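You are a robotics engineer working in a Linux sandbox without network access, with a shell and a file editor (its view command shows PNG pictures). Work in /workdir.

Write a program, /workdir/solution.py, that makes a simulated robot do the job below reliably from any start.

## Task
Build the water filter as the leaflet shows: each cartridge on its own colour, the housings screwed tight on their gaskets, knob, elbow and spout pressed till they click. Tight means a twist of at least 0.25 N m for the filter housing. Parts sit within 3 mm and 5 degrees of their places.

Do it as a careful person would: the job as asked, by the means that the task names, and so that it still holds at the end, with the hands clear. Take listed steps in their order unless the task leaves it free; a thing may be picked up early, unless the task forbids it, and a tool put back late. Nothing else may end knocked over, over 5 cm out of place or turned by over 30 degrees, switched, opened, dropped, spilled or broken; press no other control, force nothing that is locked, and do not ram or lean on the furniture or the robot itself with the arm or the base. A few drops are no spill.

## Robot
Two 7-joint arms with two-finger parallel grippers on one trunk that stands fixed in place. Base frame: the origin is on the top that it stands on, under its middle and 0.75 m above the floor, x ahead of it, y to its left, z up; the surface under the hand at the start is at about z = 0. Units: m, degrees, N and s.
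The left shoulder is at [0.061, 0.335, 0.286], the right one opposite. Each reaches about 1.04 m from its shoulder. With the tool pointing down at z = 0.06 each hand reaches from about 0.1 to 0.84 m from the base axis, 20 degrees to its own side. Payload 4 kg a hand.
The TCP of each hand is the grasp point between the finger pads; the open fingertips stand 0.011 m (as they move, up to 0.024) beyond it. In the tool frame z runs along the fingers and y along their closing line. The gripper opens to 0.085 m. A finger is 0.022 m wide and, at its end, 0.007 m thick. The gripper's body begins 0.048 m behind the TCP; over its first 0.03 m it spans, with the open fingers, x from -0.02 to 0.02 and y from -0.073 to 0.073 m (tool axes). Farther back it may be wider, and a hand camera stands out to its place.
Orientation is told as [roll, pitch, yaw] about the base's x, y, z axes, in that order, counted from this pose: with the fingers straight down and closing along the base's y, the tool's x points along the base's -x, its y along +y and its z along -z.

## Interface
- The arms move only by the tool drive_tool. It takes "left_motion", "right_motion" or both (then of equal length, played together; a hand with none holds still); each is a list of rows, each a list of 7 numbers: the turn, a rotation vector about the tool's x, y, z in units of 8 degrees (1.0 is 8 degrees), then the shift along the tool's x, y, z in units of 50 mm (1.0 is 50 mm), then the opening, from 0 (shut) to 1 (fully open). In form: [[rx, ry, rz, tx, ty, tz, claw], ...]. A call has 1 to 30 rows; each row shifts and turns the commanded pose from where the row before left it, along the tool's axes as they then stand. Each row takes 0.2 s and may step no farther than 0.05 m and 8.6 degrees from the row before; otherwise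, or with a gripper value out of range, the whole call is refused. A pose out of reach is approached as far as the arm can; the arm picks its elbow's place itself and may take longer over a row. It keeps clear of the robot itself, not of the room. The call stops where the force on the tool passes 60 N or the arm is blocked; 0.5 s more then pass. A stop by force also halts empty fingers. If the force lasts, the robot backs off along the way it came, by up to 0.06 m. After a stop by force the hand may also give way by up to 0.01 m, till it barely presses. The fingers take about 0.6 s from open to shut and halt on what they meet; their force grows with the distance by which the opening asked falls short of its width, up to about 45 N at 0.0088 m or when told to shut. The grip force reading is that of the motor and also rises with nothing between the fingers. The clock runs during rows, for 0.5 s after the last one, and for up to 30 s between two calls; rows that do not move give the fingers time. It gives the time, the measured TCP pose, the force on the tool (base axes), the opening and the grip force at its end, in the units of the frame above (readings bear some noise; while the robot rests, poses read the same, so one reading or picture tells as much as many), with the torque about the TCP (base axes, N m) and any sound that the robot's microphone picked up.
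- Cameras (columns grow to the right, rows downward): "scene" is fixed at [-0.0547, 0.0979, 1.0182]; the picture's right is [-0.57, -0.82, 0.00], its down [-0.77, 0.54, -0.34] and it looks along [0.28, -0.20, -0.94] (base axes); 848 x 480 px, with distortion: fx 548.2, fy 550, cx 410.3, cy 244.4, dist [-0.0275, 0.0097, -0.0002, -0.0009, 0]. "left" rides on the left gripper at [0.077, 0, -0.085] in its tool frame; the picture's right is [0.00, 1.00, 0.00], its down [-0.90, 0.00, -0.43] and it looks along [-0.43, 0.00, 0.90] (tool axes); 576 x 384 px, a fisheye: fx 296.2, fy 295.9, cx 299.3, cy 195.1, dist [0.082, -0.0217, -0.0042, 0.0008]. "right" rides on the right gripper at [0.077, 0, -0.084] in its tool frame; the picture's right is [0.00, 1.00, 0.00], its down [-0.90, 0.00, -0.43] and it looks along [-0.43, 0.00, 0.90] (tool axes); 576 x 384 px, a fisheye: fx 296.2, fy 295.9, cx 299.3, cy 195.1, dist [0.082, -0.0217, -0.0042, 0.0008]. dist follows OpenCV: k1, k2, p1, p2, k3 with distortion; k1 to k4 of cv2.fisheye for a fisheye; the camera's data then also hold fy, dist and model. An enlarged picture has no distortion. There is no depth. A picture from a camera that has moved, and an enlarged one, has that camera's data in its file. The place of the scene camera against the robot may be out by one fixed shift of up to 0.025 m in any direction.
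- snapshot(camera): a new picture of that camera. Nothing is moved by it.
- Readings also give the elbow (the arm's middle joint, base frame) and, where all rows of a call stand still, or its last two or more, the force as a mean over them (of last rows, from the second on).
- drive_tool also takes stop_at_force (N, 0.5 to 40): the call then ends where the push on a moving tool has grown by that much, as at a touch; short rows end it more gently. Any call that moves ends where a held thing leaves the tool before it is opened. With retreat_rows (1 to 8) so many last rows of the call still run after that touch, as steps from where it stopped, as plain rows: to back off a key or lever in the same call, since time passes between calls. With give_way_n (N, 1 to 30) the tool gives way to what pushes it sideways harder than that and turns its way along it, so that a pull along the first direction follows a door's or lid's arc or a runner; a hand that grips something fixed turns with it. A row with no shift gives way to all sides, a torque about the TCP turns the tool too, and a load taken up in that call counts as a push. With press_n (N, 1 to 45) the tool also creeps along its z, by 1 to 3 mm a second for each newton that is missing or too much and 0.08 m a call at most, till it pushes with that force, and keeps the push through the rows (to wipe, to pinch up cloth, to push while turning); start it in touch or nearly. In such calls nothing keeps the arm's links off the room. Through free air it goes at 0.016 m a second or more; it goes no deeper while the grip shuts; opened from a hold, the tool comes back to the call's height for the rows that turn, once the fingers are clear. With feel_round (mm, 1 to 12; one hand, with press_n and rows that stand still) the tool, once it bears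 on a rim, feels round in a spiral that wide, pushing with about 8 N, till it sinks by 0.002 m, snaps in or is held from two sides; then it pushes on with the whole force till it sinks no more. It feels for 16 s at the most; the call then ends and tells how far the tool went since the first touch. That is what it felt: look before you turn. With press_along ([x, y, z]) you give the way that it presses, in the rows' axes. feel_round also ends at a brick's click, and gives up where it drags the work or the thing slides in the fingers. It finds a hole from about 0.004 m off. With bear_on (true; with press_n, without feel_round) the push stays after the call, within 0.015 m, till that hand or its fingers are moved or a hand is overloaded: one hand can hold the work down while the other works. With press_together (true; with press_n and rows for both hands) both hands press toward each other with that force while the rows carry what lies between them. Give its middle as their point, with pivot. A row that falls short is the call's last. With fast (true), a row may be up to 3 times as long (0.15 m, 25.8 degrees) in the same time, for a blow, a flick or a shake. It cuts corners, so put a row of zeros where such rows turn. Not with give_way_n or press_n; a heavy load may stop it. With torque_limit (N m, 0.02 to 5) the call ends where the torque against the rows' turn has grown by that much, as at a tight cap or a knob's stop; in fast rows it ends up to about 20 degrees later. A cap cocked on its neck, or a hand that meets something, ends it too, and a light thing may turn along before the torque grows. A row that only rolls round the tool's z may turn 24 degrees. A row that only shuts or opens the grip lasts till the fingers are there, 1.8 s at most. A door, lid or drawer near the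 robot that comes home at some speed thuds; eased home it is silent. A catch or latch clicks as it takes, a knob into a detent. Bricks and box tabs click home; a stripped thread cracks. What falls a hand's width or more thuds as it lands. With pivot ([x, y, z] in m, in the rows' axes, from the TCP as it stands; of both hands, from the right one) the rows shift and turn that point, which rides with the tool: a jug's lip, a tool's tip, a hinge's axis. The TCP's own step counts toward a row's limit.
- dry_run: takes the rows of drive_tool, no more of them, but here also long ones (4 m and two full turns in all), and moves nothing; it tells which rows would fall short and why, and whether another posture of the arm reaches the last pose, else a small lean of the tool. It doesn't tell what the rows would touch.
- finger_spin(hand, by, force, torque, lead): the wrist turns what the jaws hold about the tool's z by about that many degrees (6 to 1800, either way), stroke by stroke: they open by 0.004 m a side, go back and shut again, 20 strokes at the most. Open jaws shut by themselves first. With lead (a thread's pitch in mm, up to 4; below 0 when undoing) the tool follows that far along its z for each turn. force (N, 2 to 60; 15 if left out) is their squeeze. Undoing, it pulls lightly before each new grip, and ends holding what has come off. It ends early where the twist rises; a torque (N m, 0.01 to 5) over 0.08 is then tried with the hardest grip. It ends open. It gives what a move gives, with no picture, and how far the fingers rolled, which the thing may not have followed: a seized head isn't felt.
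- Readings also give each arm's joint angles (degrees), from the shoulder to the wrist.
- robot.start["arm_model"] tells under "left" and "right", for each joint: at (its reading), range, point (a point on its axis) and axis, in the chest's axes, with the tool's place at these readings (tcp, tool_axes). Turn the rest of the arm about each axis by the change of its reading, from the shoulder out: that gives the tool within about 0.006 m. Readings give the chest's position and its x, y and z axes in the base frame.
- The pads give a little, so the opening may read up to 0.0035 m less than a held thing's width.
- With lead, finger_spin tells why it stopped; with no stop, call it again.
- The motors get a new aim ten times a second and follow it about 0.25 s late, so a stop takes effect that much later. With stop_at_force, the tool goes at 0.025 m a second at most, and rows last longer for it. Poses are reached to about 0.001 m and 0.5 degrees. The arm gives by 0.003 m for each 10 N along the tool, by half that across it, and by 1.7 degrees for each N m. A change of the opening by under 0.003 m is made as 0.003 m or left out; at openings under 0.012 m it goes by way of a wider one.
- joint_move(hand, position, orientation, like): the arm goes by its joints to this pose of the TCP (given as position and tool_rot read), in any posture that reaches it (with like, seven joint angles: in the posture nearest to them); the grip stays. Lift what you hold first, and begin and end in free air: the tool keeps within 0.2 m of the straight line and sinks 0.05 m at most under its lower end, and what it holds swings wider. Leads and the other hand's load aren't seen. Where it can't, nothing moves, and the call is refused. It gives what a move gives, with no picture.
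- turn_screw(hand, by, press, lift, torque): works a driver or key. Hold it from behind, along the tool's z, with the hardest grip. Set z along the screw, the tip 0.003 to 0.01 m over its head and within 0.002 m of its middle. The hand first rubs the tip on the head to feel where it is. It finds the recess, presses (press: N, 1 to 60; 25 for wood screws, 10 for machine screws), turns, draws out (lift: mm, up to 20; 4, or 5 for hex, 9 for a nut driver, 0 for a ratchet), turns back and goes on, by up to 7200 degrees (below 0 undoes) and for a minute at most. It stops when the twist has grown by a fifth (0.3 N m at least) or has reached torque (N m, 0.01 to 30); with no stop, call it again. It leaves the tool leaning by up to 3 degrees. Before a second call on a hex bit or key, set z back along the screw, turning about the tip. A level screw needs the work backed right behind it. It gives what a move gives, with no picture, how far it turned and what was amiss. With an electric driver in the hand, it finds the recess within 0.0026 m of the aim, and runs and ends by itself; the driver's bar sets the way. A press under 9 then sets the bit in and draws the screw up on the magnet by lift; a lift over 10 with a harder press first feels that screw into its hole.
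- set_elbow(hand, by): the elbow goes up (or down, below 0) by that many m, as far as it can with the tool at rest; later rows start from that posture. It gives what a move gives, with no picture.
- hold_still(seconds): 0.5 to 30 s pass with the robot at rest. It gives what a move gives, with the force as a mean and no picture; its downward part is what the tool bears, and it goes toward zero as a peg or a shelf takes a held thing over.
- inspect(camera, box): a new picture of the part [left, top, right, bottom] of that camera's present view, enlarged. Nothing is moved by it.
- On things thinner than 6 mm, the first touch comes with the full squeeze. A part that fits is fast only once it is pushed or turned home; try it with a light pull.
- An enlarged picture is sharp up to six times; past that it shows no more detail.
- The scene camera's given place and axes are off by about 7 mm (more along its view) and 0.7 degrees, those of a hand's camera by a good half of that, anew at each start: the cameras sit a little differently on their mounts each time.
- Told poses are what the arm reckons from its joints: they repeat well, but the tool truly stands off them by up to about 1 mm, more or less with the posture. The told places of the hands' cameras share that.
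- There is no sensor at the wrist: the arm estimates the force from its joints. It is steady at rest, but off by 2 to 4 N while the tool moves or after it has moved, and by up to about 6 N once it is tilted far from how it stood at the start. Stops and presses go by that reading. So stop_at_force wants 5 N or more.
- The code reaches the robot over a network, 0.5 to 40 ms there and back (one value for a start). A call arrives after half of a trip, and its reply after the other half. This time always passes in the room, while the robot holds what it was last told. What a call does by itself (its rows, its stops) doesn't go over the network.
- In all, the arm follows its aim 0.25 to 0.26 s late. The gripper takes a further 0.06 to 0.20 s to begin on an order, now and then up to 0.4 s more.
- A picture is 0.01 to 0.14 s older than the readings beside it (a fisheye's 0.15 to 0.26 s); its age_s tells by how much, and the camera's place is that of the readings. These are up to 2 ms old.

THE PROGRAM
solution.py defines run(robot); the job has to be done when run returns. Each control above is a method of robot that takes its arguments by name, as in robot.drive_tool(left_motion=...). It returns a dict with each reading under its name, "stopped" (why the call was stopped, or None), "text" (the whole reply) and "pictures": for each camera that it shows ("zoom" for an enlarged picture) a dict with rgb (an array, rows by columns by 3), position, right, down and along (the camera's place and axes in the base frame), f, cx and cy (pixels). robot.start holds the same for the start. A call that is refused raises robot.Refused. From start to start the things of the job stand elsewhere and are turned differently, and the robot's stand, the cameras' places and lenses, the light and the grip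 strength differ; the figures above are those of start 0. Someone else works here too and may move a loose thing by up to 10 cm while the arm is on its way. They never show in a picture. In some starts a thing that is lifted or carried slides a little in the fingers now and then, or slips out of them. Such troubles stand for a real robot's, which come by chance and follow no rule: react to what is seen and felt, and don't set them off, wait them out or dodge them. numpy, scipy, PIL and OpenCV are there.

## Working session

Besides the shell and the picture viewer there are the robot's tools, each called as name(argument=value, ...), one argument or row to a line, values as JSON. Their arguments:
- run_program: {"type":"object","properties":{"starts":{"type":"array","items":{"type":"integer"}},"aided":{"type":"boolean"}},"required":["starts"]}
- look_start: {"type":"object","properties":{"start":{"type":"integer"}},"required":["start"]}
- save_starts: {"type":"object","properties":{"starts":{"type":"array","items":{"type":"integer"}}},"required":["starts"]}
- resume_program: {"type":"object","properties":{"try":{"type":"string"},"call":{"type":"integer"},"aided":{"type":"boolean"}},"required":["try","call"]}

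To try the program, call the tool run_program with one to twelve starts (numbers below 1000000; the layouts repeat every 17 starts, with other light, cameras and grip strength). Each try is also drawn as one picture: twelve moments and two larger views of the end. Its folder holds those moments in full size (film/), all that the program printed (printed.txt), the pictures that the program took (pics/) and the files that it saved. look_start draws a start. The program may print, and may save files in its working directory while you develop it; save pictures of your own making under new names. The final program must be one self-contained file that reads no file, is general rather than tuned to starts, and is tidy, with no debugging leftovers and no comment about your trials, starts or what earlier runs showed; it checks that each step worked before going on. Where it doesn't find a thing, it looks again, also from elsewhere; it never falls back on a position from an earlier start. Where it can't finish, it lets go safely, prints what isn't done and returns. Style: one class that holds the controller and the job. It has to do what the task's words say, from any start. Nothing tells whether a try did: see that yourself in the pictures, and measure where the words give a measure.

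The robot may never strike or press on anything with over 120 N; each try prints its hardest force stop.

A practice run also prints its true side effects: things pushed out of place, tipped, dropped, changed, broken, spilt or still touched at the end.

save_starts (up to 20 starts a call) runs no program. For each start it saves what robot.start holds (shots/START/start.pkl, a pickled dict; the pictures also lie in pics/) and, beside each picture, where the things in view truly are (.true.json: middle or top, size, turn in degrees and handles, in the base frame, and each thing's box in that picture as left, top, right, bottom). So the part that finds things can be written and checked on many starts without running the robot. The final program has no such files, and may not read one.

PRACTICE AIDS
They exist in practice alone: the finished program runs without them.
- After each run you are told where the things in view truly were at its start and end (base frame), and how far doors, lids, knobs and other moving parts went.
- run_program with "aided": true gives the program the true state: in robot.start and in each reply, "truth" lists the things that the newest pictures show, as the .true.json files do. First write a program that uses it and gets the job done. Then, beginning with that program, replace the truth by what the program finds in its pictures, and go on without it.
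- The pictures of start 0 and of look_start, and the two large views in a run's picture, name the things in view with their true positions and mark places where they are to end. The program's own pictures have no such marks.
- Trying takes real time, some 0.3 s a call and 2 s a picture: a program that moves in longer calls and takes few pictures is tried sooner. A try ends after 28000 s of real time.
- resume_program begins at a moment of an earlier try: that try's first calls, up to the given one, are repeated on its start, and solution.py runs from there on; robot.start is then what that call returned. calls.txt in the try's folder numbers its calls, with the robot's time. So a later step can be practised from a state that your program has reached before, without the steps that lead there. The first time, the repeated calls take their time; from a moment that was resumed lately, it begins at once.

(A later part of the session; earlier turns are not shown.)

```bash
cd /workdir && cat src/c_parts.py src/d_space.py
```

```text
# ---------------------------------------------------------------- the parts and the gripper
# A part's frame has its origin under its foot and z along its axis. Nose and nozzle point along y.

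NECKS = [shift(x, -0.028) for x in (-0.088, 0.0, 0.088)]
INLET, STEM, OUTLET = shift(-0.110, 0.042), shift(0.044, 0.042), shift(0.110, 0.042)
TRAY_FLOOR, TRAY_RIM, DECK, RIM = 0.004, 0.012, 0.030, 0.046
THREAD_START, PITCH = 0.042, 0.003
STROKE, TIGHT = 120, 0.45  # degrees and N m, for screwing
FULL_OPENING, FINGER_ROOM = 0.085, 0.014
CAMERA = (0.077, 0, -0.085)  # in the tool frame


def lattice(low, high, step=0.003):
    axes = [np.linspace(a, b, 1 + int(np.ceil(abs(b - a) / step))) for a, b in zip(low, high)]
    return np.stack(np.meshgrid(*axes), -1).reshape(-1, 3)


def rod(radius, low, high, step=0.003):
    points = lattice((-radius, -radius, low), (radius, radius, high), step)
    points[:, :2] *= radius / np.maximum(norm(points[:, :2], axis=1, keepdims=True), radius)
    return points


def gripper_pieces(opening):
    """The hand as convex clouds of points, in the tool frame: four for each finger, then its body."""
    inner, tip = opening / 2, fingertip(opening)
    swing = np.degrees(np.arctan2(inner - 0.0049, tip + 0.0325))
    knuckle = apply(shift(y=0.0306, z=-0.083) @ turn(X, 41.2 - swing), (0, 0.0315, -0.0041))
    link = np.linspace(knuckle, (0, inner + 0.0257, tip - 0.051), 6)[:, None]
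    finger = [lattice((-0.011, inner, tip - 0.005), (0.011, inner + 0.007, tip), 0.008),
              lattice((-0.011, inner, tip - 0.038), (0.011, inner + 0.013, tip - 0.005), 0.012),
              lattice((-0.018, inner + 0.006, tip - 0.055), (0.018, inner + 0.026, tip - 0.042), 0.014),
              (link + lattice((-0.014, -0.007, 0), (0.014, 0.007, 0.005), 0.014)).reshape(-1, 3)]
    body = [lattice((-0.021, -0.045, -0.095), (0.021, 0.045, -0.049), 0.012),
            lattice((0.035, -0.018, -0.125), (0.103, 0.018, -0.08), 0.015),
            lattice((0.04, -0.05, -0.19), (0.095, 0.05, -0.135), 0.03),
            rod(0.04, -0.15, -0.08, 0.018), rod(0.05, -0.33, -0.15, 0.03)]
    return finger + [piece * [1, -1, 1] for piece in finger] + body


def grasps(width, lows, pitches, spins, offset=0.0, dip=None):
    """Styles of grasp, each a row of tool poses in a part's frame. The pads end at the height low.

    A round part may be put down in another spin than it was taken in; for others each spin is a style of its own.
    A dip makes them grasps for a fallen part: the pads then reach only so far past its axis.
    """
    styles = []
    for low, pitch, row in product(lows, pitches, [spins] if spins is ROUND else spins[:, None]):
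        sin, cos = abs(np.sin(np.radians(pitch))), np.cos(np.radians(pitch))
        back = np.sign(pitch) * (0.008 * sin + 0.011 * abs(cos) - dip) if dip else 0
        poses = (shift(y=offset, z=low + 0.008 * cos + 0.011 * sin) @ turn(Z, row) @ shift(x=back) @ turn(Y, pitch)
                 @ DOWN @ shift(z=0.008 - fingertip(width)))
        styles.append(Record(width=width, poses=poses, drawback=0.5 if dip else 0))
    return styles


def finger_wires():
    """The edges of the fully open finger pads that a hand's own camera sees."""
    lines = [((0.011, 0.049, -0.025), (0.011, 0.049, 0.006)), ((0.011, 0.0439, -0.025), (0.011, 0.0439, 0.006)),
             ((-0.011, 0.0425, -0.02), (-0.011, 0.0425, 0.006)), ((-0.006, 0.0425, 0.0111), (0.006, 0.0425, 0.0111)),
             ((0.011, 0.0444, -0.0264), (0.011, 0.0485, -0.0264)), ((0.0098, 0.044, 0.00926), (0.0098, 0.048, 0.00926))]
    pad = np.vstack([edge(a, b, X, X, 12) for a, b in lines])
    return [placed(np.diag([1, -1, 1, 1]), pad), pad]


def base_wires():
    necks = [placed(neck, ring(0.045, 0.0186, out=-1), ring(0.0462, 0.0233, count=12), ring(0.0488, 0.0051, count=8))
             for neck in NECKS]
    slab = [rectangle(0.136, 0.061, z, up, 20, 0.004) for z, up in ((0.026, 1), (0.007, -1))]
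    return np.vstack([*necks, *slab, placed(INLET, ring(0.046, 0.0119, count=16)),
                      placed(STEM, ring(0.043, 0.0103, count=8)),
                      placed(OUTLET, ring(0.0485, 0.013, count=8), ring(0.0467, 0.0073, count=8))])


def elbow_wires():
    corner = edge((0.0066, 0.0066, 0.0202), (0.0066, 0.0066, 0.0364), X, Y, 6, 0.002)
    nose = placed(shift(z=0.0291) @ turn(X, -90), tube((0, 0, 0.010), (0, 0, 0.021), 0.0073, 6),
                  ring(0.0214, 0.0073, count=16), ring(0.0253, 0.0052, count=12))
    return np.vstack([nose, *(placed(turn(Z, 90 * k), corner) for k in range(4)),
                      rectangle(0.0066, 0.0066, 0.0364, 1, 6, 0.002), rectangle(0.0066, 0.0066, 0.0202, -1, 6, 0.002)])


def gooseneck_wires():
    bends = apply(shift(y=0.025, z=0.1105) @ turn(X, np.arange(0, -181, -30)), (0, -0.025, 0))
    return np.vstack([tube(a, b, 0.004, 3) for a, b in zip(bends, [*bends[1:], (0, 0.05, 0.099)])])


def spout_wires():
    return np.vstack([ring(0.0195, 0.0092, up=-1, count=16), tube((0, 0, 0.021), (0, 0, 0.047), 0.0091, 7),
                      ring(0.0496, 0.0091, up=0, count=20), ring(0.052, 0.008, out=0, count=16),
                      tube((0, 0, 0.054), (0, 0, 0.1105), 0.004, 12), gooseneck_wires()])


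def housing_wires():
    return np.vstack([ring(0, 0.029, up=-1), ring(0, 0.0245, -1, 0), ring(0.016, 0.029, up=0, count=12),
                      ring(0.016, 0.0264, up=0, count=12), tube((0, 0, 0.018), (0, 0, 0.072), 0.028, 10),
                      ring(0.0927, 0.0282, up=0), ring(0.097, 0.0282), ring(0.1, 0.0252, out=0)])


def end_grasps(length, dip):
    """Styles of grasp with a finger on either end of a fallen part; the fingertips reach past its axis by dip."""
    poses = [shift(z=length / 2) @ turn(Z, spin) @ turn(X, side) @ shift(z=dip - fingertip(length))
             for spin, side in product(ROUND, (90, -90))]
    return [Record(width=length, poses=pose[None], drawback=2) for pose in poses]


def lying(height, *turns):
    return [shift(z=height) @ turn(axis, angle) for axis, angle in turns]


def part(name, wires, pieces, rests, styles=(), crown=None, **traits):
    """A kind of part. Its crown, if it has one, had better not hide its foot from the camera of the hand that holds it.

    The first usual of its rests are how it is laid out; if it is propped, the first one needs a holder or rack.
    It is searched for on a grid of this step, is taken for found above the score sure, and upright it may stray
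    by play in height and tilt. Marks are the edges that tell its ends apart, if its outline doesn't.
    The open fingers leave room and come and go lengthwise by standoff; the shut ones are asked to squeeze.
    Hover, mouth and home are heights of its foot over its seat: where it is lined up, where it enters and where
    it ends. One that snaps is highest at y = peak.
    """
    points = np.vstack(pieces)
    in_hand = [apply(inv(style.poses[0]), points) for style in styles]
    styles = [style for style, held in zip(styles, in_hand) if held[abs(held[:, 0]) < 0.024, 2].min() > -0.045]
    poses, widths, drawbacks = (np.array([getattr(style, key) for style in styles], float)
                                for key in ("poses", "width", "drawback"))
    if crown is not None:
        drawbacks += [9 * (norm(np.cross(crown, eye / norm(eye)), axis=1).min() < 0.003)
                      for eye in apply(poses[:, 0], CAMERA)]
    defaults = dict(count=1, round=True, stem=[], contrasts=[], marks=None, usual=1, propped=False, step=0.004,
                    play=(0.002, 0.5, 0.5), room=FINGER_ROOM, standoff=0, squeeze=0, hover=0.08, mouth=RIM, home=DECK,
                    snaps=False, peak=0)
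    return Record(name=name, wires=wires, pieces=pieces, rests=rests, grasps=poses, widths=widths, drawbacks=drawbacks,
                  top=points[:, 2].max(), radius=norm(points - (points.min(0) + points.max(0)) / 2, axis=1).max(),
                  **{**defaults, **traits})


ROUND, ACROSS, ALONG = np.arange(0, 360, 10), np.array([90, 270]), np.array([0, 180])
SLANTS = np.array([pitch for pitch in range(-144, 145, 6) if abs(pitch) > 20])
UPRIGHT = shift()
LIGHT, DARK, RED, BLUE = (0.3, 0.4, 0.3), (-0.3, -0.4, -0.3), (1, -1, 0), (-1, 0, 1)
FINGERS = finger_wires()
FINGERTIPS = turn(Z, ROUND) @ turn(Y, np.array([[0], [-12], [12]])) @ DOWN @ shift(z=-fingertip(0))  # shut, on a point
BASE = part(
    "base", base_wires(), rests=[UPRIGHT], round=False, step=0.008, sure=0.4, play=(0.001, 0.15, 0.15),
    contrasts=[contrast(DARK, 0.4, *((placed(neck, ring(0.04, 0.009, count=2)), placed(neck, ring(DECK, 0.04, count=2)))
                                     for neck in NECKS)),
               contrast(BLUE, 0.3, [placed(INLET, ring(RIM, r, count=4)) for r in (0.0095, 0.022)])],
    pieces=[lattice((-0.14, -0.065, 0), (0.14, 0.065, DECK)), apply(STEM, rod(0.0105, DECK, 0.056)),
            *(apply(neck, rod(0.024, DECK, 0.05)) for neck in NECKS),
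            *(apply(neck @ turn(Z, way), lattice((0.01, -0.006, 0.042), (0.0225, 0.006, RIM), 0.02))
              for neck in NECKS for way in range(0, 360, 30)),
            *(apply(port, rod(0.0135, DECK, 0.05)) for port in (INLET, OUTLET))])
ELBOW = part(
    "elbow", elbow_wires(), stem=[tube((0, 0, 0.003), (0, 0, 0.011), 0.0057, 5), ring(0.0024, 0.0057, -1, count=20)],
    rests=[UPRIGHT, *lying(0.009, (Y, 90), (Y, -90), (X, 90)), *lying(0.038, (Y, 180))], round=False, sure=0.33,
    contrasts=[contrast(BLUE, 0.3, [tube((0, -0.005, 0.029), (0, 0.019, 0.029), r, 2) for r in (0.003, 0.018)])],
    pieces=[rod(0.006, 0, 0.018), lattice((-0.009, -0.009, 0.018), (0.009, 0.026, 0.038))],
    styles=[*grasps(0.018, [0.021], np.arange(-54, 55, 3), ACROSS),
            *grasps(0.0346, [0.021], np.arange(-54, 55, 3), ALONG, offset=0.0083),
            *grasps(0.018, [0.019], SLANTS, ACROSS, dip=0.007),
            *grasps(0.0346, [0.018], SLANTS, ALONG, offset=0.0083, dip=0.008), *end_grasps(0.038, 0.007)],
    crown=rod(0.009, 0.038, 0.038), propped=True, play=(0.0002, 0.5, 0.5), hover=0.075, snaps=True)
KNOB = part(
    "knob", np.vstack([ring(0.0205, 0.0119, rounding=0.001), ring(0, 0.013, up=-1),
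                       tube((0, 0, 0.002), (0, 0, 0.018), 0.013, 5)]),
    rests=[UPRIGHT, *lying(0.013, (Y, 90))], sure=0.4,
    contrasts=[contrast((-1.2, 0, 0.2), 0.3, [ring(0.011, r, 0, 0, 6) for r in (0.007, 0.024)])],
    marks=np.vstack([ring(0, 0.0044, -1, 0), ring(0.0172, 0.0128, up=0)]),
    pieces=[rod(0.013, 0, 0.022)],
    styles=[*grasps(0.026, [0.008], np.arange(-54, 55, 6), ROUND), *grasps(0.026, [0.001], SLANTS, ROUND, dip=0.007)],
    hover=0.085, mouth=0.056, home=0.042, snaps=True)
GASKET = part(
    "gasket", np.vstack([ring(0.0015 + up * 0.0013, 0.0264 + out * 0.0019, up, out, 36, 0.0002)
                         for up in (1, -1) for out in (1, -1)]),
    count=3, rests=[shift(z=0.008), UPRIGHT], propped=True, sure=0.3, play=(0.002, 5, 5),
    contrasts=[contrast(RED, 0.25, [ring(0.002, r, 0, 0, 8) for r in (0.0264, 0.035)])],
    pieces=[rod(0.0285, 0, 0.003)], room=0.0065, squeeze=0.0035,
    styles=[Record(width=0.0065, poses=turn(Z, ROUND) @ shift(y=0.0252, z=0.0246) @ DOWN, drawback=0)])
CARTRIDGE = part(
    "cartridge", np.vstack([ring(0.085, 0.0181), ring(0.085, 0.0066, out=0, count=12), ring(0.077, 0.0181, up=0),
                            ring(0, 0.0181, up=-1), ring(0.0075, 0.0181, up=0, count=12),
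                            tube((0, 0, 0.008), (0, 0, 0.077), 0.0178)]),
    count=3, rests=[UPRIGHT, *lying(0.0175, (Y, 90))], sure=0.45,
    pieces=[rod(0.0175, 0, 0.05), rod(0.0175, 0.05, 0.085)],
    styles=[*grasps(0.035, [0.052], np.arange(-56, 57, 8), ROUND), *grasps(0.035, [0.048], SLANTS, ROUND, dip=0.005)],
    mouth=0.049)
HOUSING = part(
    "housing", housing_wires(), count=3, rests=[UPRIGHT, *lying(0.028, (Y, 90))], usual=2, step=0.005, sure=0.3,
    contrasts=[contrast(LIGHT, 0.2, [ring(0.1, r, out=0, count=8) for r in (0.019, 0.036)], leans=(0, 45)),
               contrast(LIGHT, 0.2, [ring(z, 0.028, 0, count=9) for z in (0.009, 0.03)], leans=(45, 180)),
               contrast(BLUE, 0.1, [tube((0, 0, 0.015), (0, 0, 0.07), r, 3) for r in (0.017, 0.038)], leans=(45, 180))],
    pieces=[rod(0.029, 0, 0.06), rod(0.0285, 0.06, 0.1)],
    styles=[*grasps(0.0553, [0.07, 0.052, 0.03], np.arange(-136, 137, 8), ROUND)], hover=0.135, home=0.033)
SPOUT = part(
    "spout", spout_wires(), stem=[tube((0, 0, 0.002), (0, 0, 0.012), 0.0065, 4), ring(0.0008, 0.0065, -1, count=20)],
    rests=[turn(X, -3), *(shift(z=0.011) @ turn(Y, 92.4 * side) @ turn(Z, -3.3 * side) for side in (1, -1))],
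    round=False, step=0.005, sure=0.28, contrasts=[edged(gooseneck_wires()[::2])],
    pieces=[rod(0.0095, 0, 0.05), rod(0.0045, 0.05, 0.11), lattice((-0.0045, -0.0045, 0.1), (0.0045, 0.0545, 0.14))],
    styles=[*grasps(0.009, [0.072], np.arange(-48, 49, 3), ACROSS, offset=0.004),
            *grasps(0.009, [0.056, 0.07], SLANTS[abs(SLANTS) > 35], ALONG, dip=0.0055)],
    crown=lattice((0, 0.01, 0.095), (0, 0.055, 0.14)), propped=True, play=(0.0005, 0.3, 0.3), standoff=0.035,
    mouth=0.049, snaps=True, peak=0.025)
PARTS = (HOUSING, GASKET, CARTRIDGE, KNOB, ELBOW, SPOUT)
HOLDERS = {name: part("holder", np.vstack([ring(height, radius), ring(height, bore, out=0), ring(0, radius, up=-1)]),
                      pieces=[rod(radius, 0, height)], rests=[UPRIGHT], play=(0.0005, 0.3, 0.3))
           for name, height, radius, bore in (("elbow", 0.0138, 0.0096, 0.0062), ("spout", 0.0168, 0.011, 0.0072))}
TRAY = part(
    "tray", rectangle(0.0985, 0.1285, TRAY_RIM - 0.0015, 1, 16, 0.0015), count=2, rests=[shift(z=-TRAY_FLOOR)],
    round=False, step=0.008, sure=0.35, play=(0.0005, 0.1, 0.1),
    pieces=[apply(turn(Z, 90 * k), lattice((a - 0.003, -b, TRAY_RIM - 0.003), (a, b, TRAY_RIM)))
            for k, (a, b) in enumerate(2 * [(0.1, 0.13), (0.13, 0.1)])])
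COLUMN = Record(name="column", pieces=[rod(0.052, z, z + 0.04, 0.004) for z in np.arange(0, 0.35, 0.04)])


def body(kind, pose):
    return apply(pose, np.vstack(kind.pieces))


def middle(kind, pose):
    corners = np.vstack([(piece.min(0), piece.max(0)) for piece in kind.pieces])
    return apply(pose, (corners.min(0) + corners.max(0)) / 2)


def lifts(kind):
    """A part's poses in its socket, from all the way in to just outside."""
    return shift(z=np.arange(kind.home, kind.mouth + 0.004, 0.002))


def clashes(kind, pose, things):
    """Whether the part would reach well into one of the things."""
    core = apply(pose, np.vstack([(piece[::7] + piece.mean(0)) / 2 for piece in kind.pieces]))
    for thing in things:
        apart = norm(middle(thing.kind, thing.pose) - middle(kind, pose))
        if apart < 0.25 and cKDTree(core).query(body(thing.kind, thing.pose))[0].min() < 0.003:
            if thing.kind.name not in ("holder", "tray") and not (kind is GASKET and thing.kind.name == "base"):
                return True
        if apart < 0.015 and thing.kind is kind:
            return True
    return False


def right_way_up(views, kind, pose):
    """The pose, or the same with the part's ends swapped if its marks show better so."""
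    if kind.marks is None:
        return pose
    swapped = refine(views, kind.wires, pose @ shift(z=kind.top) @ DOWN, FINE / 3, 0.0015)
    return max(pose, swapped, key=lambda way: match(views, kind.marks, way, 0.0007)[0] + 0.05 * (way is pose))


def rest_poses(kind, rest, places, step):
    """The part in this way of resting, with its middle over each place and turned all ways."""
    centred = shift(*-middle(kind, rest)[:2]) @ rest
    size = norm(apply(centred, kind.wires[:, :3])[:, :2], axis=1).max()
    count = 1 if kind.round and lean(rest) % 180 == 0 else 8 + int(4.5 * size / step)
    turned = turn(Z, np.arange(count) * 360 / count) @ centred
    return (np.float32(shift(*places.T))[:, None] @ np.float32(turned)).reshape(-1, 4, 4)


def new_thing(kind, pose):
    """A thing on the table. Its grip is its pose in the hand that holds it, its seat its pose on the base."""
    return Record(kind=kind, pose=pose, origin=pose, hand=None, width=None, grip=None, seat=None, colour=None,
                  fast=False, goes=0)


# ---------------------------------------------------------------- the work space

CELL, GRID_CORNER, GRID_SIZE = 0.002, np.array([-0.5, -1.1]), (700, 900)
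GRID = np.indices(GRID_SIZE) * CELL + GRID_CORNER[:, None, None]
MARGINS, PENALTIES = (0, 0.003, 0.006, 0.012, 0.03), (np.inf, 25, 3, 1, 0.2)
# A route's margin, whether it is lenient, and the extra height that is worth going to do without it.
ROUTES = ((0.03, False, 0), (0.012, False, 0.09), (0.006, False, 0.5), (0.012, True, 1), (0.006, True, 1.5),
          (0.003, True, 2))
TALL, UPPER_ARM_ROOM, LEAFLET_SLOPE, MAST = 0.22, 0.065, 1.4, (-0.05, 0, 0)
RESTS = {"left": shift(0.46, 0.42, 0.42) @ turn(Z, 190) @ DOWN, "right": shift(0.0, -0.63, 0.38) @ turn(Z, 80) @ DOWN}
STATIONS = np.array([(0.30, -0.40, 0), (0.24, -0.58, 0), (0.28, 0.17, 0), (0.08, -0.58, 0), (0.34, -0.14, 0),
                     (0.45, -0.5, 0), (0.2, 0.0, 0), (0.36, 0.4, 0), (0.45, 0.1, 0), (0.28, -0.74, 0)])


def cells(points):
    index = np.clip((points[..., :2] - GRID_CORNER) / CELL + 0.5, 0, np.subtract(GRID_SIZE, 1)).astype(int)
    return index[..., 0], index[..., 1]


def surroundings(front, middle_y):
    """A height map of what is kept off: the camera pole, the wall, and the leaflet that leans back from x = front."""
    x, y = GRID
    heights = np.where((x > front) & (abs(y - middle_y) < 0.3), LEAFLET_SLOPE * (x - front), -1)
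    heights[(x > 0.67) | (np.hypot(x, y) < 0.075)] = 1
    return heights.astype(np.float32)


def hand_cloud(width):
    """Points all over a hand, with its fingers both on a thing of this width and off it."""
    return np.vstack(gripper_pieces(min(width + FINGER_ROOM, FULL_OPENING)) + gripper_pieces(width)[:8])


def nearer_hand(place):
    return "left" if place[1] > -0.25 else "right"
```

```bash
cd /workdir && cat src/b_wire.py
```

```text
# ---------------------------------------------------------------- wire models
# A model has one row per edge point: place, tangent, the normals of the two faces that meet there,
# and a radius. A row without faces always shows.
# A row with a radius stands for the outline of a rounded edge or tube about that place.

SHOWS = 0.2  # the least score of a thing that is looked at from near by
MODEL_ERROR = 0.0002
FINE = np.array([0.003, 0.003, 0.003, 5, 5, 5])  # how far a fit to the nearest edges can carry a pose
RANDOM = np.random.default_rng(0)


def wire(places, tangents, face_a, face_b, radius):
    rows = np.column_stack(np.broadcast_arrays(places, tangents, face_a, face_b))
    return np.vstack([np.column_stack([rows, np.full(len(rows), r)]) for r in np.unique([radius, -radius])])


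def ring(z, radius, up=1, out=1, count=24, rounding=0.0):
    """A circle about z, between a flat face that looks up or down and a wall that looks out or in."""
    radial = turn(Z, np.arange(count) * 360 / count)[:, :3, 0]
    return wire(z * Z + radius * radial, np.cross(Z, radial), up * Z, out * radial, rounding)


def edge(a, b, face_a, face_b, count=8, rounding=0.0):
    a, way = np.array(a, float), np.subtract(b, a)
    return wire(a + np.outer(np.arange(0.5, count) / count, way), way / norm(way), face_a, face_b, rounding)


def tube(a, b, radius, count=8):
    return edge(a, b, 0 * Z, 0 * Z, count, radius)


def rectangle(x, y, z, up=1, count=8, rounding=0.0):
    """The four level edges of a block with these half widths."""
    return np.vstack([placed(turn(Z, 90 * k), edge((a, -b, z), (a, b, z), up * Z, X, count, rounding))
                      for k, (a, b) in enumerate(2 * [(x, y), (y, x)])])


def placed(pose, *models):
    model = np.vstack(models)
    model[:, :3] = apply(pose, model[:, :3])
    model[:, 3:12] = (model[:, 3:12].reshape(-1, 3) @ pose[:3, :3].T).reshape(-1, 9)
    return model


def project(view, model, poses):
    """How a model's points show in a view, for poses in the camera's frame."""
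    model, poses = model.astype(poses.dtype), poses.reshape(-1, 4, 4)
    back, origin = poses[:, :3, :3].transpose(0, 2, 1), poses[:, None, :3, 3]
    points, tangents = model[:, :3] @ back + origin, model[:, 3:6] @ back
    eye = -(origin @ poses[:, :3, :3])[:, 0]
    seen = np.zeros(points.shape[:2], bool)
    for normals in (model[:, 6:9], model[:, 9:12]):
        seen |= eye @ normals.T > (model[:, :3] * normals).sum(1)
    seen |= ~model[:, 6:12].any(1)
    rounded = model[:, 12] != 0
    if rounded.any():
        side = np.cross(tangents[:, rounded], points[:, rounded])
        size = np.sqrt(np.maximum((side * side).sum(-1) - model[rounded, 12] ** 2, 1e-8))
        side *= (np.sign(model[rounded, 12]) / size)[..., None]
        points[:, rounded] += side * abs(model[rounded, 12:])
        side = side @ poses[:, :3, :3]
        seen[:, rounded] = np.minimum(*((side * model[rounded, k:k + 3]).sum(-1) for k in (6, 9))) > -0.05
    depth = np.maximum(points[..., 2], 0.01)
    flat = points[..., :2] / depth[..., None]
    at = flat * view.f + view.centre.astype(poses.dtype)
    height, width = view.rgb.shape[:2]
    cells = (np.clip(at[..., 1] + 0.5, 0, height - 1).astype(np.int32) * width
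             + np.clip(at[..., 0] + 0.5, 0, width - 1).astype(np.int32))
    return Record(at=at, tangents=tangents[..., :2] - flat * tangents[..., 2:], depth=depth, cells=cells,
                  facing=seen, seen=seen & (depth < view.veil.take(cells)))


def nearest_edges(view, at, normals, span):
    """Along each normal, the offset in pixels of the best edge within span, and how distinct it is (0 to 1)."""
    steps = np.arange(-np.ceil(span) - 1.5, np.ceil(span) + 2, 0.5)
    lines = at[:, None] + steps[:, None] * normals[:, None]
    aside = (normals[:, ::-1] * [1.5, -1.5])[:, None]
    profile = sum(sample(view.log, lines + k * aside) for k in (-1, 0, 1)) / 3
    slope = norm(profile[:, 2:] - profile[:, :-2], axis=2)
    before, peak, after, steps = slope[:, :-2], slope[:, 1:-1], slope[:, 2:], steps[2:-2]
    merit = (peak >= before) * (peak > after) * np.minimum(peak, 0.12) * np.exp(-(steps / span) ** 2)
    best = np.arange(len(at)), merit.argmax(1)
    bulge = np.minimum(before - 2 * peak + after, -1e-9)[best]
    offsets = steps[best[1]] + 0.25 * (before - after)[best] / bulge
    return offsets, (merit[best] > 0) * np.clip((peak[best] - 0.012) / 0.025, 0, 1)


def adjust(sights, place, sigma, spans):
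    """Fits unknowns to the edges in pictures.

    sights lists pairs of view and model; place(unknowns) gives each model's pose in its camera's frame;
    sigma tells how far each unknown may stray from zero; spans are the search widths, round by round.
    """
    sigma = np.maximum(np.asarray(sigma, float), 1e-7)
    unknowns = np.zeros(len(sigma))
    for span in spans:
        poses = np.array([place(unknowns + step) for step in 1e-6 * np.eye(len(sigma) + 1, len(sigma), -1)])
        slopes, offsets, weights, widths = [], [], [], []
        for index, (view, model) in enumerate(sights):
            shown = project(view, model, poses[:, index])
            use = np.flatnonzero(shown.seen[0])
            if len(use) < 8:
                continue
            at, tangents = shown.at[:, use], shown.tangents[0, use]
            normals = tangents[:, ::-1] * [1, -1] / (norm(tangents, axis=1, keepdims=True) + 1e-9)
            width = max(np.broadcast_to(span, len(sights))[index] * view.f / np.median(shown.depth[0, use]), 2.0)
            offset, weight = nearest_edges(view, at[0], normals, width)
            slopes.append(((at[1:] - at[0]) * normals).sum(-1).T / 1e-6)
            offsets.append(offset)
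            weights.append(weight)
            widths.append(np.full(len(use), width))
        if not slopes:
            break
        slopes, offsets, weights, widths = map(np.concatenate, (slopes, offsets, weights, widths))
        step = np.zeros(len(sigma))
        for part in (1, 0.7, 0.5, 0.35, 0.25, 0.25):
            trust = weights / (1 + ((offsets - slopes @ step) / (part * widths)) ** 2) ** 2 / (0.4 * widths) ** 2
            step = np.linalg.solve(slopes.T @ (trust[:, None] * slopes) + np.diag(sigma ** -2),
                                   slopes.T @ (trust * offsets) - unknowns / sigma ** 2)
        unknowns += step
    return unknowns


def edge_map(view, reach):
    """For twelve directions, how many percent more than its surroundings each pixel is near an edge that runs so."""
    if "gaps" not in view.maps:
        dx, dy = (cv2.Sobel(view.log, cv2.CV_32F, k, 1 - k, scale=125) for k in (1, 0))
        light = np.exp(view.log)  # where it is dark, an edge must stand out from the picture's grain
        damping = np.minimum(12 * light / (1 + np.quantile((np.hypot(dx, dy) * light)[::4, ::4], 0.4)), 1)
        dx, dy = dx * damping, dy * damping
        along = np.degrees(np.arctan2(2 * (dx * dy).sum(2), (dx * dx - dy * dy).sum(2))) / 2 + 90
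        on_edge = cv2.Canny(dx.astype(np.int16), dy.astype(np.int16), 22, 40, L2gradient=True) > 0
        gaps = (cv2.distanceTransform(np.uint8(~(on_edge & (abs(wrap(2 * (along - angle))) < 34))), cv2.DIST_L2, 3)
                for angle in np.arange(7.5, 180, 15))
        view.maps["gaps"] = [cv2.convertScaleAbs(np.minimum(gap, 31), alpha=8) for gap in gaps]
    if reach not in view.maps:
        near = (np.maximum(1 - (gap / np.float32(8 * reach)) ** 2, 0) for gap in view.maps["gaps"])
        view.maps[reach] = np.array([np.int8(np.rint(100 * (layer - cv2.blur(layer, (6 * reach + 25,) * 2))))
                                     for layer in near])
    return view.maps[reach]


def bare_room(view):
    """For each pixel, how many pixels away the nearest marked edge or the picture's border is."""
    smooth = cv2.GaussianBlur(view.log, (0, 0), 1)
    slope = norm([cv2.Sobel(smooth, cv2.CV_32F, k, 1 - k, scale=1 / 8) for k in (1, 0)], axis=0).max(2)
    return cv2.distanceTransform(np.uint8((slope < 0.035) & (view.veil > 1)), cv2.DIST_L2, 5)


def match(views, model, poses, slack, gain=None, share=0.8):
    """For many poses, the mean gain of the model's points: by default, for lying within slack of an edge.

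    Where less than this share of the points is in sight, the rest of the share counts as missed.
    """
    poses = poses.reshape(-1, 4, 4)
    middles = apply(poses, model[:, :3].mean(0))
    hits, count, whole = np.zeros((3, len(poses)))
    for view in views:
        inside = np.flatnonzero(in_picture(view, middles, 0.1))
        if not len(inside):
            continue
        reach = int(np.clip(slack * view.f / np.median(norm(middles[inside] - view.camera[:3, 3], axis=1)), 2, 30))
        for batch in np.array_split(inside, 1 + len(inside) * len(model) // 50000):
            shown = project(view, model, (inv(view.camera) @ poses[batch]).astype(np.float32))
            if gain:
                gains = gain(view, shown)
            else:
                way = np.arctan2(shown.tangents[..., 1], shown.tangents[..., 0]) * (12 / np.pi) + 24
                gains = edge_map(view, reach).take(way.astype(np.int32) % 12 * view.veil.size + shown.cells) / 100
            hits[batch] += (shown.seen * gains).sum(1)
            count[batch] += shown.seen.sum(1)
            whole[batch] = np.maximum(whole[batch], shown.facing.sum(1))
    return hits / np.maximum(count, share * whole + 0.01)


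def contrast(weights, need, *pairs, leans=(0, 180)):
    """A test that a mix of log red, green and blue is higher by need on one model than on its partner.

    Poses that lean otherwise than given pass untested.
    """
    model = np.vstack([pair[side] for side in (0, 1) for pair in pairs])

    def gain(view, shown):
        if weights not in view.maps:
            view.maps[weights] = view.log @ np.float32(weights)
        inner, outer = np.split(view.maps[weights].take(shown.cells), 2, axis=1)
        shown.seen, shown.facing = (np.logical_and(*np.split(mask, 2, axis=1)) for mask in (shown.seen, shown.facing))
        return np.clip((inner - outer) / need, -0.5, 1)

    def test(views, poses):
        poses = poses.reshape(-1, 4, 4)
        scores, due = np.ones(len(poses)), (lean(poses) >= leans[0]) & (lean(poses) <= leans[1])
        scores[due] = match(views, model, poses[due], 0, gain)
        return scores

    return test


def edged(model):
    """A test that edges run along this model."""
    return lambda views, poses: match(views, model, poses, 0.004) / 0.45


def outline(kind, pose=None):
    """A part's wire model. Its stem is left out where it stands upright, and so in a holder or port."""
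    return kind.wires if pose is not None and lean(pose) < 30 else np.vstack([kind.wires, *kind.stem])


def play(kind, pose):
    """How far a resting part may be off in height and in its two tilts."""
    return np.array(kind.play if lean(pose) < 30 else (0.002, 2, 2))


def likeness(views, kind, pose):
    """How well the pictures show the part at this pose."""
    painted = np.prod([np.clip(1.3 * test(views, pose)[0], 0, 1) for test in kind.contrasts])
    return match(views, outline(kind, pose), pose, 0.002)[0] * painted


def refine(views, model, pose, sigma, span, pivot=None):
    """The pose, fitted to the edges. It may stray by sigma: three lengths, and three angles about the pivot.

    How large a small thing looks tells little of its distance, so each view has a scale of its own.
    """
    centre = model[:, :3].mean(0)
    pivot = shift(*(centre if pivot is None else pivot))

    def pose_at(step):
        return moved(pose @ pivot, step[:6]) @ inv(pivot)

    def place(step):
        seen = inv([view.camera for view in views]) @ pose_at(step)
        return shift(*(step[6:] * apply(seen, centre).T)) @ seen

    scales = [MODEL_ERROR / norm(model[:, :3].std(0))] * len(views)
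    return pose_at(adjust([(view, model) for view in views], place, [*sigma[:3], *np.radians(sigma[3:]), *scales],
                          np.geomspace(span, 0.0005, 7)))


def scatter(poses, spread, pivot, count=4000):
    """Poses strewn at random round the given ones: shifted, and turned about the pivot, by up to spread."""
    poses, steps = RANDOM.choice(poses, count), RANDOM.uniform(-1, 1, (count, 6)) * spread
    centres = apply(poses, pivot)
    return shift(*(centres + steps[:, :3]).T) @ turn(steps[:, 3:], 1) @ shift(*-centres.T) @ poses


def best_fit(views, model, guesses, pivot=None):
    """The score and pose of the best fit. A guess is some poses and how far off they may be; earlier ones go first."""
    best, need = (0, None), SHOWS
    if len(model) <= 8:
        return best
    pivot = model[:, :3].mean(0) if pivot is None else pivot
    for poses, spread in guesses:
        poses, wide = poses.reshape(-1, 4, 4), spread * (spread > FINE)
        for part, slack in ((1, 0.003), (0.3, 0.002), (0.1, 0.0012)) if wide.any() else [(0, 0.002)]:
            if part:
                poses = np.vstack([poses, scatter(poses, part * wide, pivot)])
            poses = poses[np.argsort(-match(views, model, poses, slack, share=0.3))[:40]]
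        pose = refine(views, model, poses[0], np.minimum(spread, FINE), 0.002, pivot)
        score = match(views, model, pose, 0.001, share=0.3)[0]
        if score > need:
            best = score, pose
        need = max(best[0], SHOWS) + 0.08
    return best


def search(views, kind, poses):
    """The distinct likely poses of a part, starting from a grid of poses, as (score, pose) with the best first."""
    model, sigma = outline(kind, poses[0]), (0.01, 0.01, *play(kind, poses[0]) * [1.5, 0.25, 0.25], 10)
    for test in kind.contrasts:
        poses = np.vstack([some[test(views, some) > 0.3] for some in np.array_split(poses, 1 + len(poses) // 150000)])
    for every, keep in ((7, 20000), (1, 1500)):
        poses = poses[np.argsort(-match(views, model[::every], poses, kind.step))[:keep]]
    found = []
    while len(poses) and len(found) < 14:
        pose = refine(views, model, poses[0], sigma, 1.2 * kind.step)
        found.append((likeness(views, kind, pose), pose))
        alike = poses[:, :3, 2 if kind.round else 1] @ poses[0, :3, 2 if kind.round else 1] > 0.8
        poses = poses[~(alike & (distance(poses, poses[0]) < 0.02))]
    return sorted(found, key=lambda entry: -entry[0])
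```

```bash
cd /workdir && cat dev/sim.py dev/tools.py dev/r.sh dev/lg.sh; cat /tmp/a1.py; ls runs | tail -8; ls /tmp/a*.py -lt | head
```

```text
import time
KN={k.name:k for k in PARTS}; KN2={**KN,'holder':HOLDERS['spout'],'holder2':HOLDERS['elbow'],'tray':TRAY}
class Mock:
    class Refused(Exception): pass
    def __init__(s,n): s.start=pickle.load(open(f'/workdir/shots/{n}/start.pkl','rb')); s.log=[]
    def put(s,hand,pose,q):
        J=s.J; return {hand+'_position':pose[:3,3].tolist(),hand+'_tool_rot':Rotation.from_matrix((pose@DOWN)[:3,:3]).as_euler('xyz',degrees=True).tolist(),hand+'_joint angles':list(q),'stopped':None,'text':''}
    def joint_move(s,hand,position,orientation,like):
        s.log.append((hand,np.array(s.J.state[hand+'_joint angles']),np.array(like)))
        return s.put(hand,arm_forward(s.J.arms[hand],like)[2],like)
    def drive_tool(s,left_motion=None,right_motion=None,**o):
        hand='left' if left_motion else 'right'; p=s.J.tool(hand); q=np.array(s.J.state[hand+'_joint angles']); arm=s.J.arms[hand]
        for r in left_motion or right_motion:
            p=p@shift(*np.array(r[3:6])*.05)@frame((0,0,0),Rotation.from_rotvec(np.array(r[:3])*8,degrees=True).as_matrix())
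        sw=np.arange(-60,61,5); Q,room=arm_inverse(arm,np.array([p]*len(sw)),sw); q=Q[norm(Q-q,axis=1).argmin()]
        return s.put(hand,p,q)
def world(s,rng):
    m=Mock(s); J=m.J=FilterBuilder(m); T=truth(s); b=[o for o in T if o['name'].endswith('base')][0]
    J.base=new_thing(BASE,shift(*b['centre'][:2])@turn(Z,b['yaw'])); J.things.append(J.base)
    J.ground=surroundings(body(BASE,J.base.pose)[:,0].max()+.012,J.base.pose[1,3])
    for o in sorted(T,key=lambda o:o.get('tilt',0)):
        k=KN.get(o['name'].split()[-1])
        if not k: continue
        P=shift(*o['centre'])@turn(Z,o['yaw'])@shift(*-middle(k,UPRIGHT))
        if o['tilt']>45:
            tr=cKDTree(np.vstack([body(t.kind,t.pose) for t in J.things]))
            for i in range(100):
                P=shift(*o['centre'])@turn(Z,rng.uniform(0,360))@turn(Y,90)@shift(*-middle(k,UPRIGHT))
                if tr.query(body(k,P)[::5],distance_upper_bound=.02)[0].min()>.006: break
        if o['tilt']<45: P[2,3]=o['foot_top_z'][0]
        J.things.append(new_thing(k,P)); J.things[-1].colour=np.zeros(3)
    for h in HANDS:
        q=arm_inverse(J.arms[h],RESTS[h])[0]; J.state.update(m.put(h,RESTS[h],q))
    return J
def seat_it(J,t,seat):
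    t.seat=seat@shift(z=t.kind.home); t.pose=J.base.pose@t.seat
def mock_pick(J,p):
    t,h=p.thing,p.hand; pts=body(t.kind,t.pose)
    lift=shift(z=pts[:,2].max()+0.015-apply(t.pose@p.grasp,hand_cloud(p.width))[:,2].min())
    J.travel(h,lift@t.pose@p.grasp); J.drive(h,t.pose@p.grasp); J.state[h+'_gripper_width']=p.width
    t.grip=inv(p.grasp); t.hand,t.width,t.origin,J.load=h,p.width,t.pose,t; J.rise(h,.03)
import zlib,io
class _Unp(pickle.Unpickler):
    def persistent_load(s,n): return KN2[n] if isinstance(n,str) else [*NECKS,INLET,STEM,OUTLET][n]
def state(run,t):
    S=pickle.load(open(f'/workdir/runs/{run}/states.pkl','rb')); t=min(S,key=lambda u:abs(u-t))
    J=FilterBuilder.__new__(FilterBuilder); vars(J).update(_Unp(io.BytesIO(zlib.decompress(S[t]))).load())
    m=Mock(0); m.J=J; J.robot=m; J.troubles=(RuntimeError,m.Refused); J.base.kind.contrasts=BASE.contrasts[:J.base.kind.contrasts]
    print('state at',t,sorted(S)); return J
def zoom(run,n,J,hand,opening=.085):
    f=sorted(glob.glob(f'/workdir/runs/{run}/pics/*_zoom.png'))[n-1]
    j=json.load(open(f[:-4]+'.json')); j['rgb']=cv2.imread(f)[:,:,::-1]
    st=pickle.load(open('/workdir/shots/0/start.pkl','rb')); l=J.lenses[hand]
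    F=[q for q in pickle.load(open(f'/workdir/runs/{run}/fits.pkl','rb')) if q['name']!='x' and abs(np.linalg.norm(inv(q['tool'])@q['camera']-J.mounts[hand]))<1e-4][0]
    g=sorted(glob.glob(f'/workdir/runs/{run}/pics/*_zoom.png'))[F['pic']-1]; k=json.load(open(g[:-4]+'.json'))
    return f,j,F,k
import pickle,json,glob,sys,os
np.set_printoptions(precision=4,suppress=True,linewidth=200)
def load(run):
    V=pickle.load(open(f'{run}/views.pkl','rb')); out=[]
    for f,v in zip(sorted(glob.glob(f'{run}/pics/*_zoom.png')),V):
        j=json.load(open(f[:-4]+'.json')); j['rgb']=cv2.imread(f)[:,:,::-1]
        w=make_view(j,v['read']@v.get('mount',v['nominal'])); w.file=f; w.info=v; w.tool=v['read']; w.hand=v['hand']; hide_behind(w,w.tool,gripper_pieces(v['opening'])); out.append(w)
    return out
def draw(view,model,pose,im=None,col=(0,255,255),r=12):
    im=view.rgb[:,:,::-1].astype(np.uint8).copy() if im is None else im
    p=project(view,model,inv(view.camera)@pose); at,seen=p.at,p.seen
    for u in at[0][seen[0]]: cv2.circle(im,(int(u[0]*16),int(u[1]*16)),r,col,-1,cv2.LINE_AA,4)
    return im
def sheet(ims,nc,sc=1,out='pics/a.png'):
    ims=[cv2.resize(i,None,fx=sc,fy=sc,interpolation=cv2.INTER_AREA) for i in ims]
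    ims+= [ims[0]*0]*(-len(ims)%nc)
    cv2.imwrite(out,np.vstack([np.hstack(ims[i:i+nc]) for i in range(0,len(ims),nc)]))
def onplane(view,u,pose,axis,val):
    c=inv(pose)@view.camera; d=c[:3,:3]@np.append((np.array(u,float)-view.centre)/view.f,1)
    return c[:3,3]+d*(val-c[axis,3])/d[axis]
def truth(s):
    th={}
    for c in ('scene','left','right'):
        for o in json.load(open(f'/workdir/shots/{s}/pics/000_{c}.true.json'))['things']: th[(o['name'],tuple(o['centre']))]=o
    return list(th.values())
def told(f,corr=np.zeros(6)):
    j=json.load(open(f[:-4]+'.json')); j['rgb']=cv2.imread(f)[:,:,::-1]
    v=make_view(j,camera_pose(j)@moved(np.eye(4),corr)); v.file=f; return v
def fitdims(views,build,g,pose,psig,free,spans,gsig=0.002):
    """build(g)->model ; pose may be list per view"""
    K=list(free); x=np.zeros(6+len(K)); sig=np.r_[np.maximum(psig,1e-7),[gsig]*len(K)]
    def M(x): return build({**g,**{k:g[k]+d for k,d in zip(K,x[6:])}}),moved(pose,x[:6])
    for span in spans:
        J,O,W,S=[],[],[],[]
        ms=[M(x+e) for e in 1e-6*np.eye(len(x)+1,len(x),-1)]
        for v in views:
            pr=[(q.at,q.tangents,q.depth,q.seen) for q in (project(v,m,inv(v.camera)@p) for m,p in ms)]
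            at,t,d,seen=[a[0] for a in pr[0]]; u=np.flatnonzero(seen)
            if getattr(v,'mask',None) is not None: u=u[v.mask[at[u,1].astype(int),at[u,0].astype(int)]==0]
            if len(u)<5: continue
            n=t[u,::-1]*[1,-1]/norm(t[u],axis=1,keepdims=True); w=max(span*v.f/np.median(d[u]),2)
            o,wt=nearest_edges(v,at[u],n,w)
            J.append(np.array([((p[0][0][u]-at[u])*n).sum(1)/1e-6 for p in pr[1:]]).T); O.append(o); W.append(wt); S.append(np.full(len(u),w))
        J,O,W,S=map(np.concatenate,(J,O,W,S)); st=np.zeros(len(x))
        for part in (1,.7,.5,.35,.25,.25):
            tr=W/(1+((O-J@st)/(part*S))**2)**2/(0.4*S)**2
            st=np.linalg.solve(J.T@(tr[:,None]*J)+np.diag(sig**-2),J.T@(tr*O)-x/sig**2)
        x+=st
    print('share %.2f'%np.mean((W>.2)&(abs(O-J@st)<.6*S)),'pose',(x[:3]*1e3).round(2),np.degrees(x[3:6]).round(2),{k:round(float(g[k]+d)*1e3,2) for k,d in zip(K,x[6:])})
    return M(x)
def fitview(run,n):
    run='/workdir/runs/'+run
    F=next(f for f in pickle.load(open(f'{run}/fits.pkl','rb')) if f['n']==n)
    f=sorted(glob.glob(f'{run}/pics/*_zoom.png'),key=lambda f:int(os.path.basename(f).split('_')[0]))[F['pic']-1+('resumed' in open(f'{run}/log.txt').readline())]
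    j=json.load(open(f[:-4]+'.json')); j['rgb']=cv2.imread(f)[:,:,::-1]
    v=make_view(j,F['camera']); v.tool=F['tool']; v.veil=cv2.imdecode(F['veil'],-1).astype(np.float32)/1e4; v.F=F; v.file=f
    return v
#!/bin/bash
cd /workdir; cat src/[a-e]_*.py dev/tools.py $1 > /tmp/_t.py; shift; python3 /tmp/_t.py "$@"
#!/bin/bash
# dev/lg.sh RUN [from-regex] : compact log
grep -v "      \. " /workdir/runs/$1/log.txt | awk -v p="${2:-.}" '$0~p{f=1} f' | cut -c1-170
import contextlib,time
class Stop(Exception): pass
for run,t0,tray in (('038_start85',700,(.305,-.355)),('038_start89',520,(.305,-.505)),('038_start92',240,(.306,-.451)),('038_start94',340,(.255,-.405)),('038_start95',300,(.305,-.455))):
    with contextlib.redirect_stdout(io.StringIO()): J=state(run,t0)
    if not J.loose(ELBOW): print('none'); continue
    t=J.loose(ELBOW)[0]; J.things.append(new_thing(TRAY,shift(*tray)))
    goal=J.base.pose@INLET@shift(z=ELBOW.home)
    spots=[np.array(s) for s in [[0.16, -0.24, 0.0], [0.47, -0.5, 0.0], [0.44, -0.62, 0.0], [0.5, 0.19, 0.0]]]
    ch=J.cheapest
    def cheap(c):
        r=ch(c); print('  drag',r,np.min(c)); return r
    J.cheapest=cheap; J.follow=lambda *a: True
    J.state['left_contact_force']=J.state['right_contact_force']=[0,0,0]
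    for k in range(3):
        print(run,middle(t.kind,t.pose),'take %.1f'%J.grasp_costs(t,t.pose).min()); t1=time.time()
        try: J.drag(t); J.things.append(t)
        except RuntimeError as e: print('  ',e); break
038_start93
038_start94
038_start95
038_start96
039_start85
039_start89
039_start92
039_start94
-rw-r--r-- 1 agent agent   545 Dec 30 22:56 /tmp/a4.py
-rw-r--r-- 1 agent agent  1610 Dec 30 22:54 /tmp/a5.py
-rw-r--r-- 1 agent agent  4820 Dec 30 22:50 /tmp/a1x.py
-rw-r--r-- 1 agent agent  1017 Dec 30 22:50 /tmp/a1.py
-rw-r--r-- 1 agent agent   862 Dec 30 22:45 /tmp/a3.py
-rw-r--r-- 1 agent agent   308 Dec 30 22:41 /tmp/a2.py
-rw-r--r-- 1 agent agent   973 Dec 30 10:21 /tmp/a.py
-rw-r--r-- 1 agent agent 79414 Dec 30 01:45 /tmp/all.py
```

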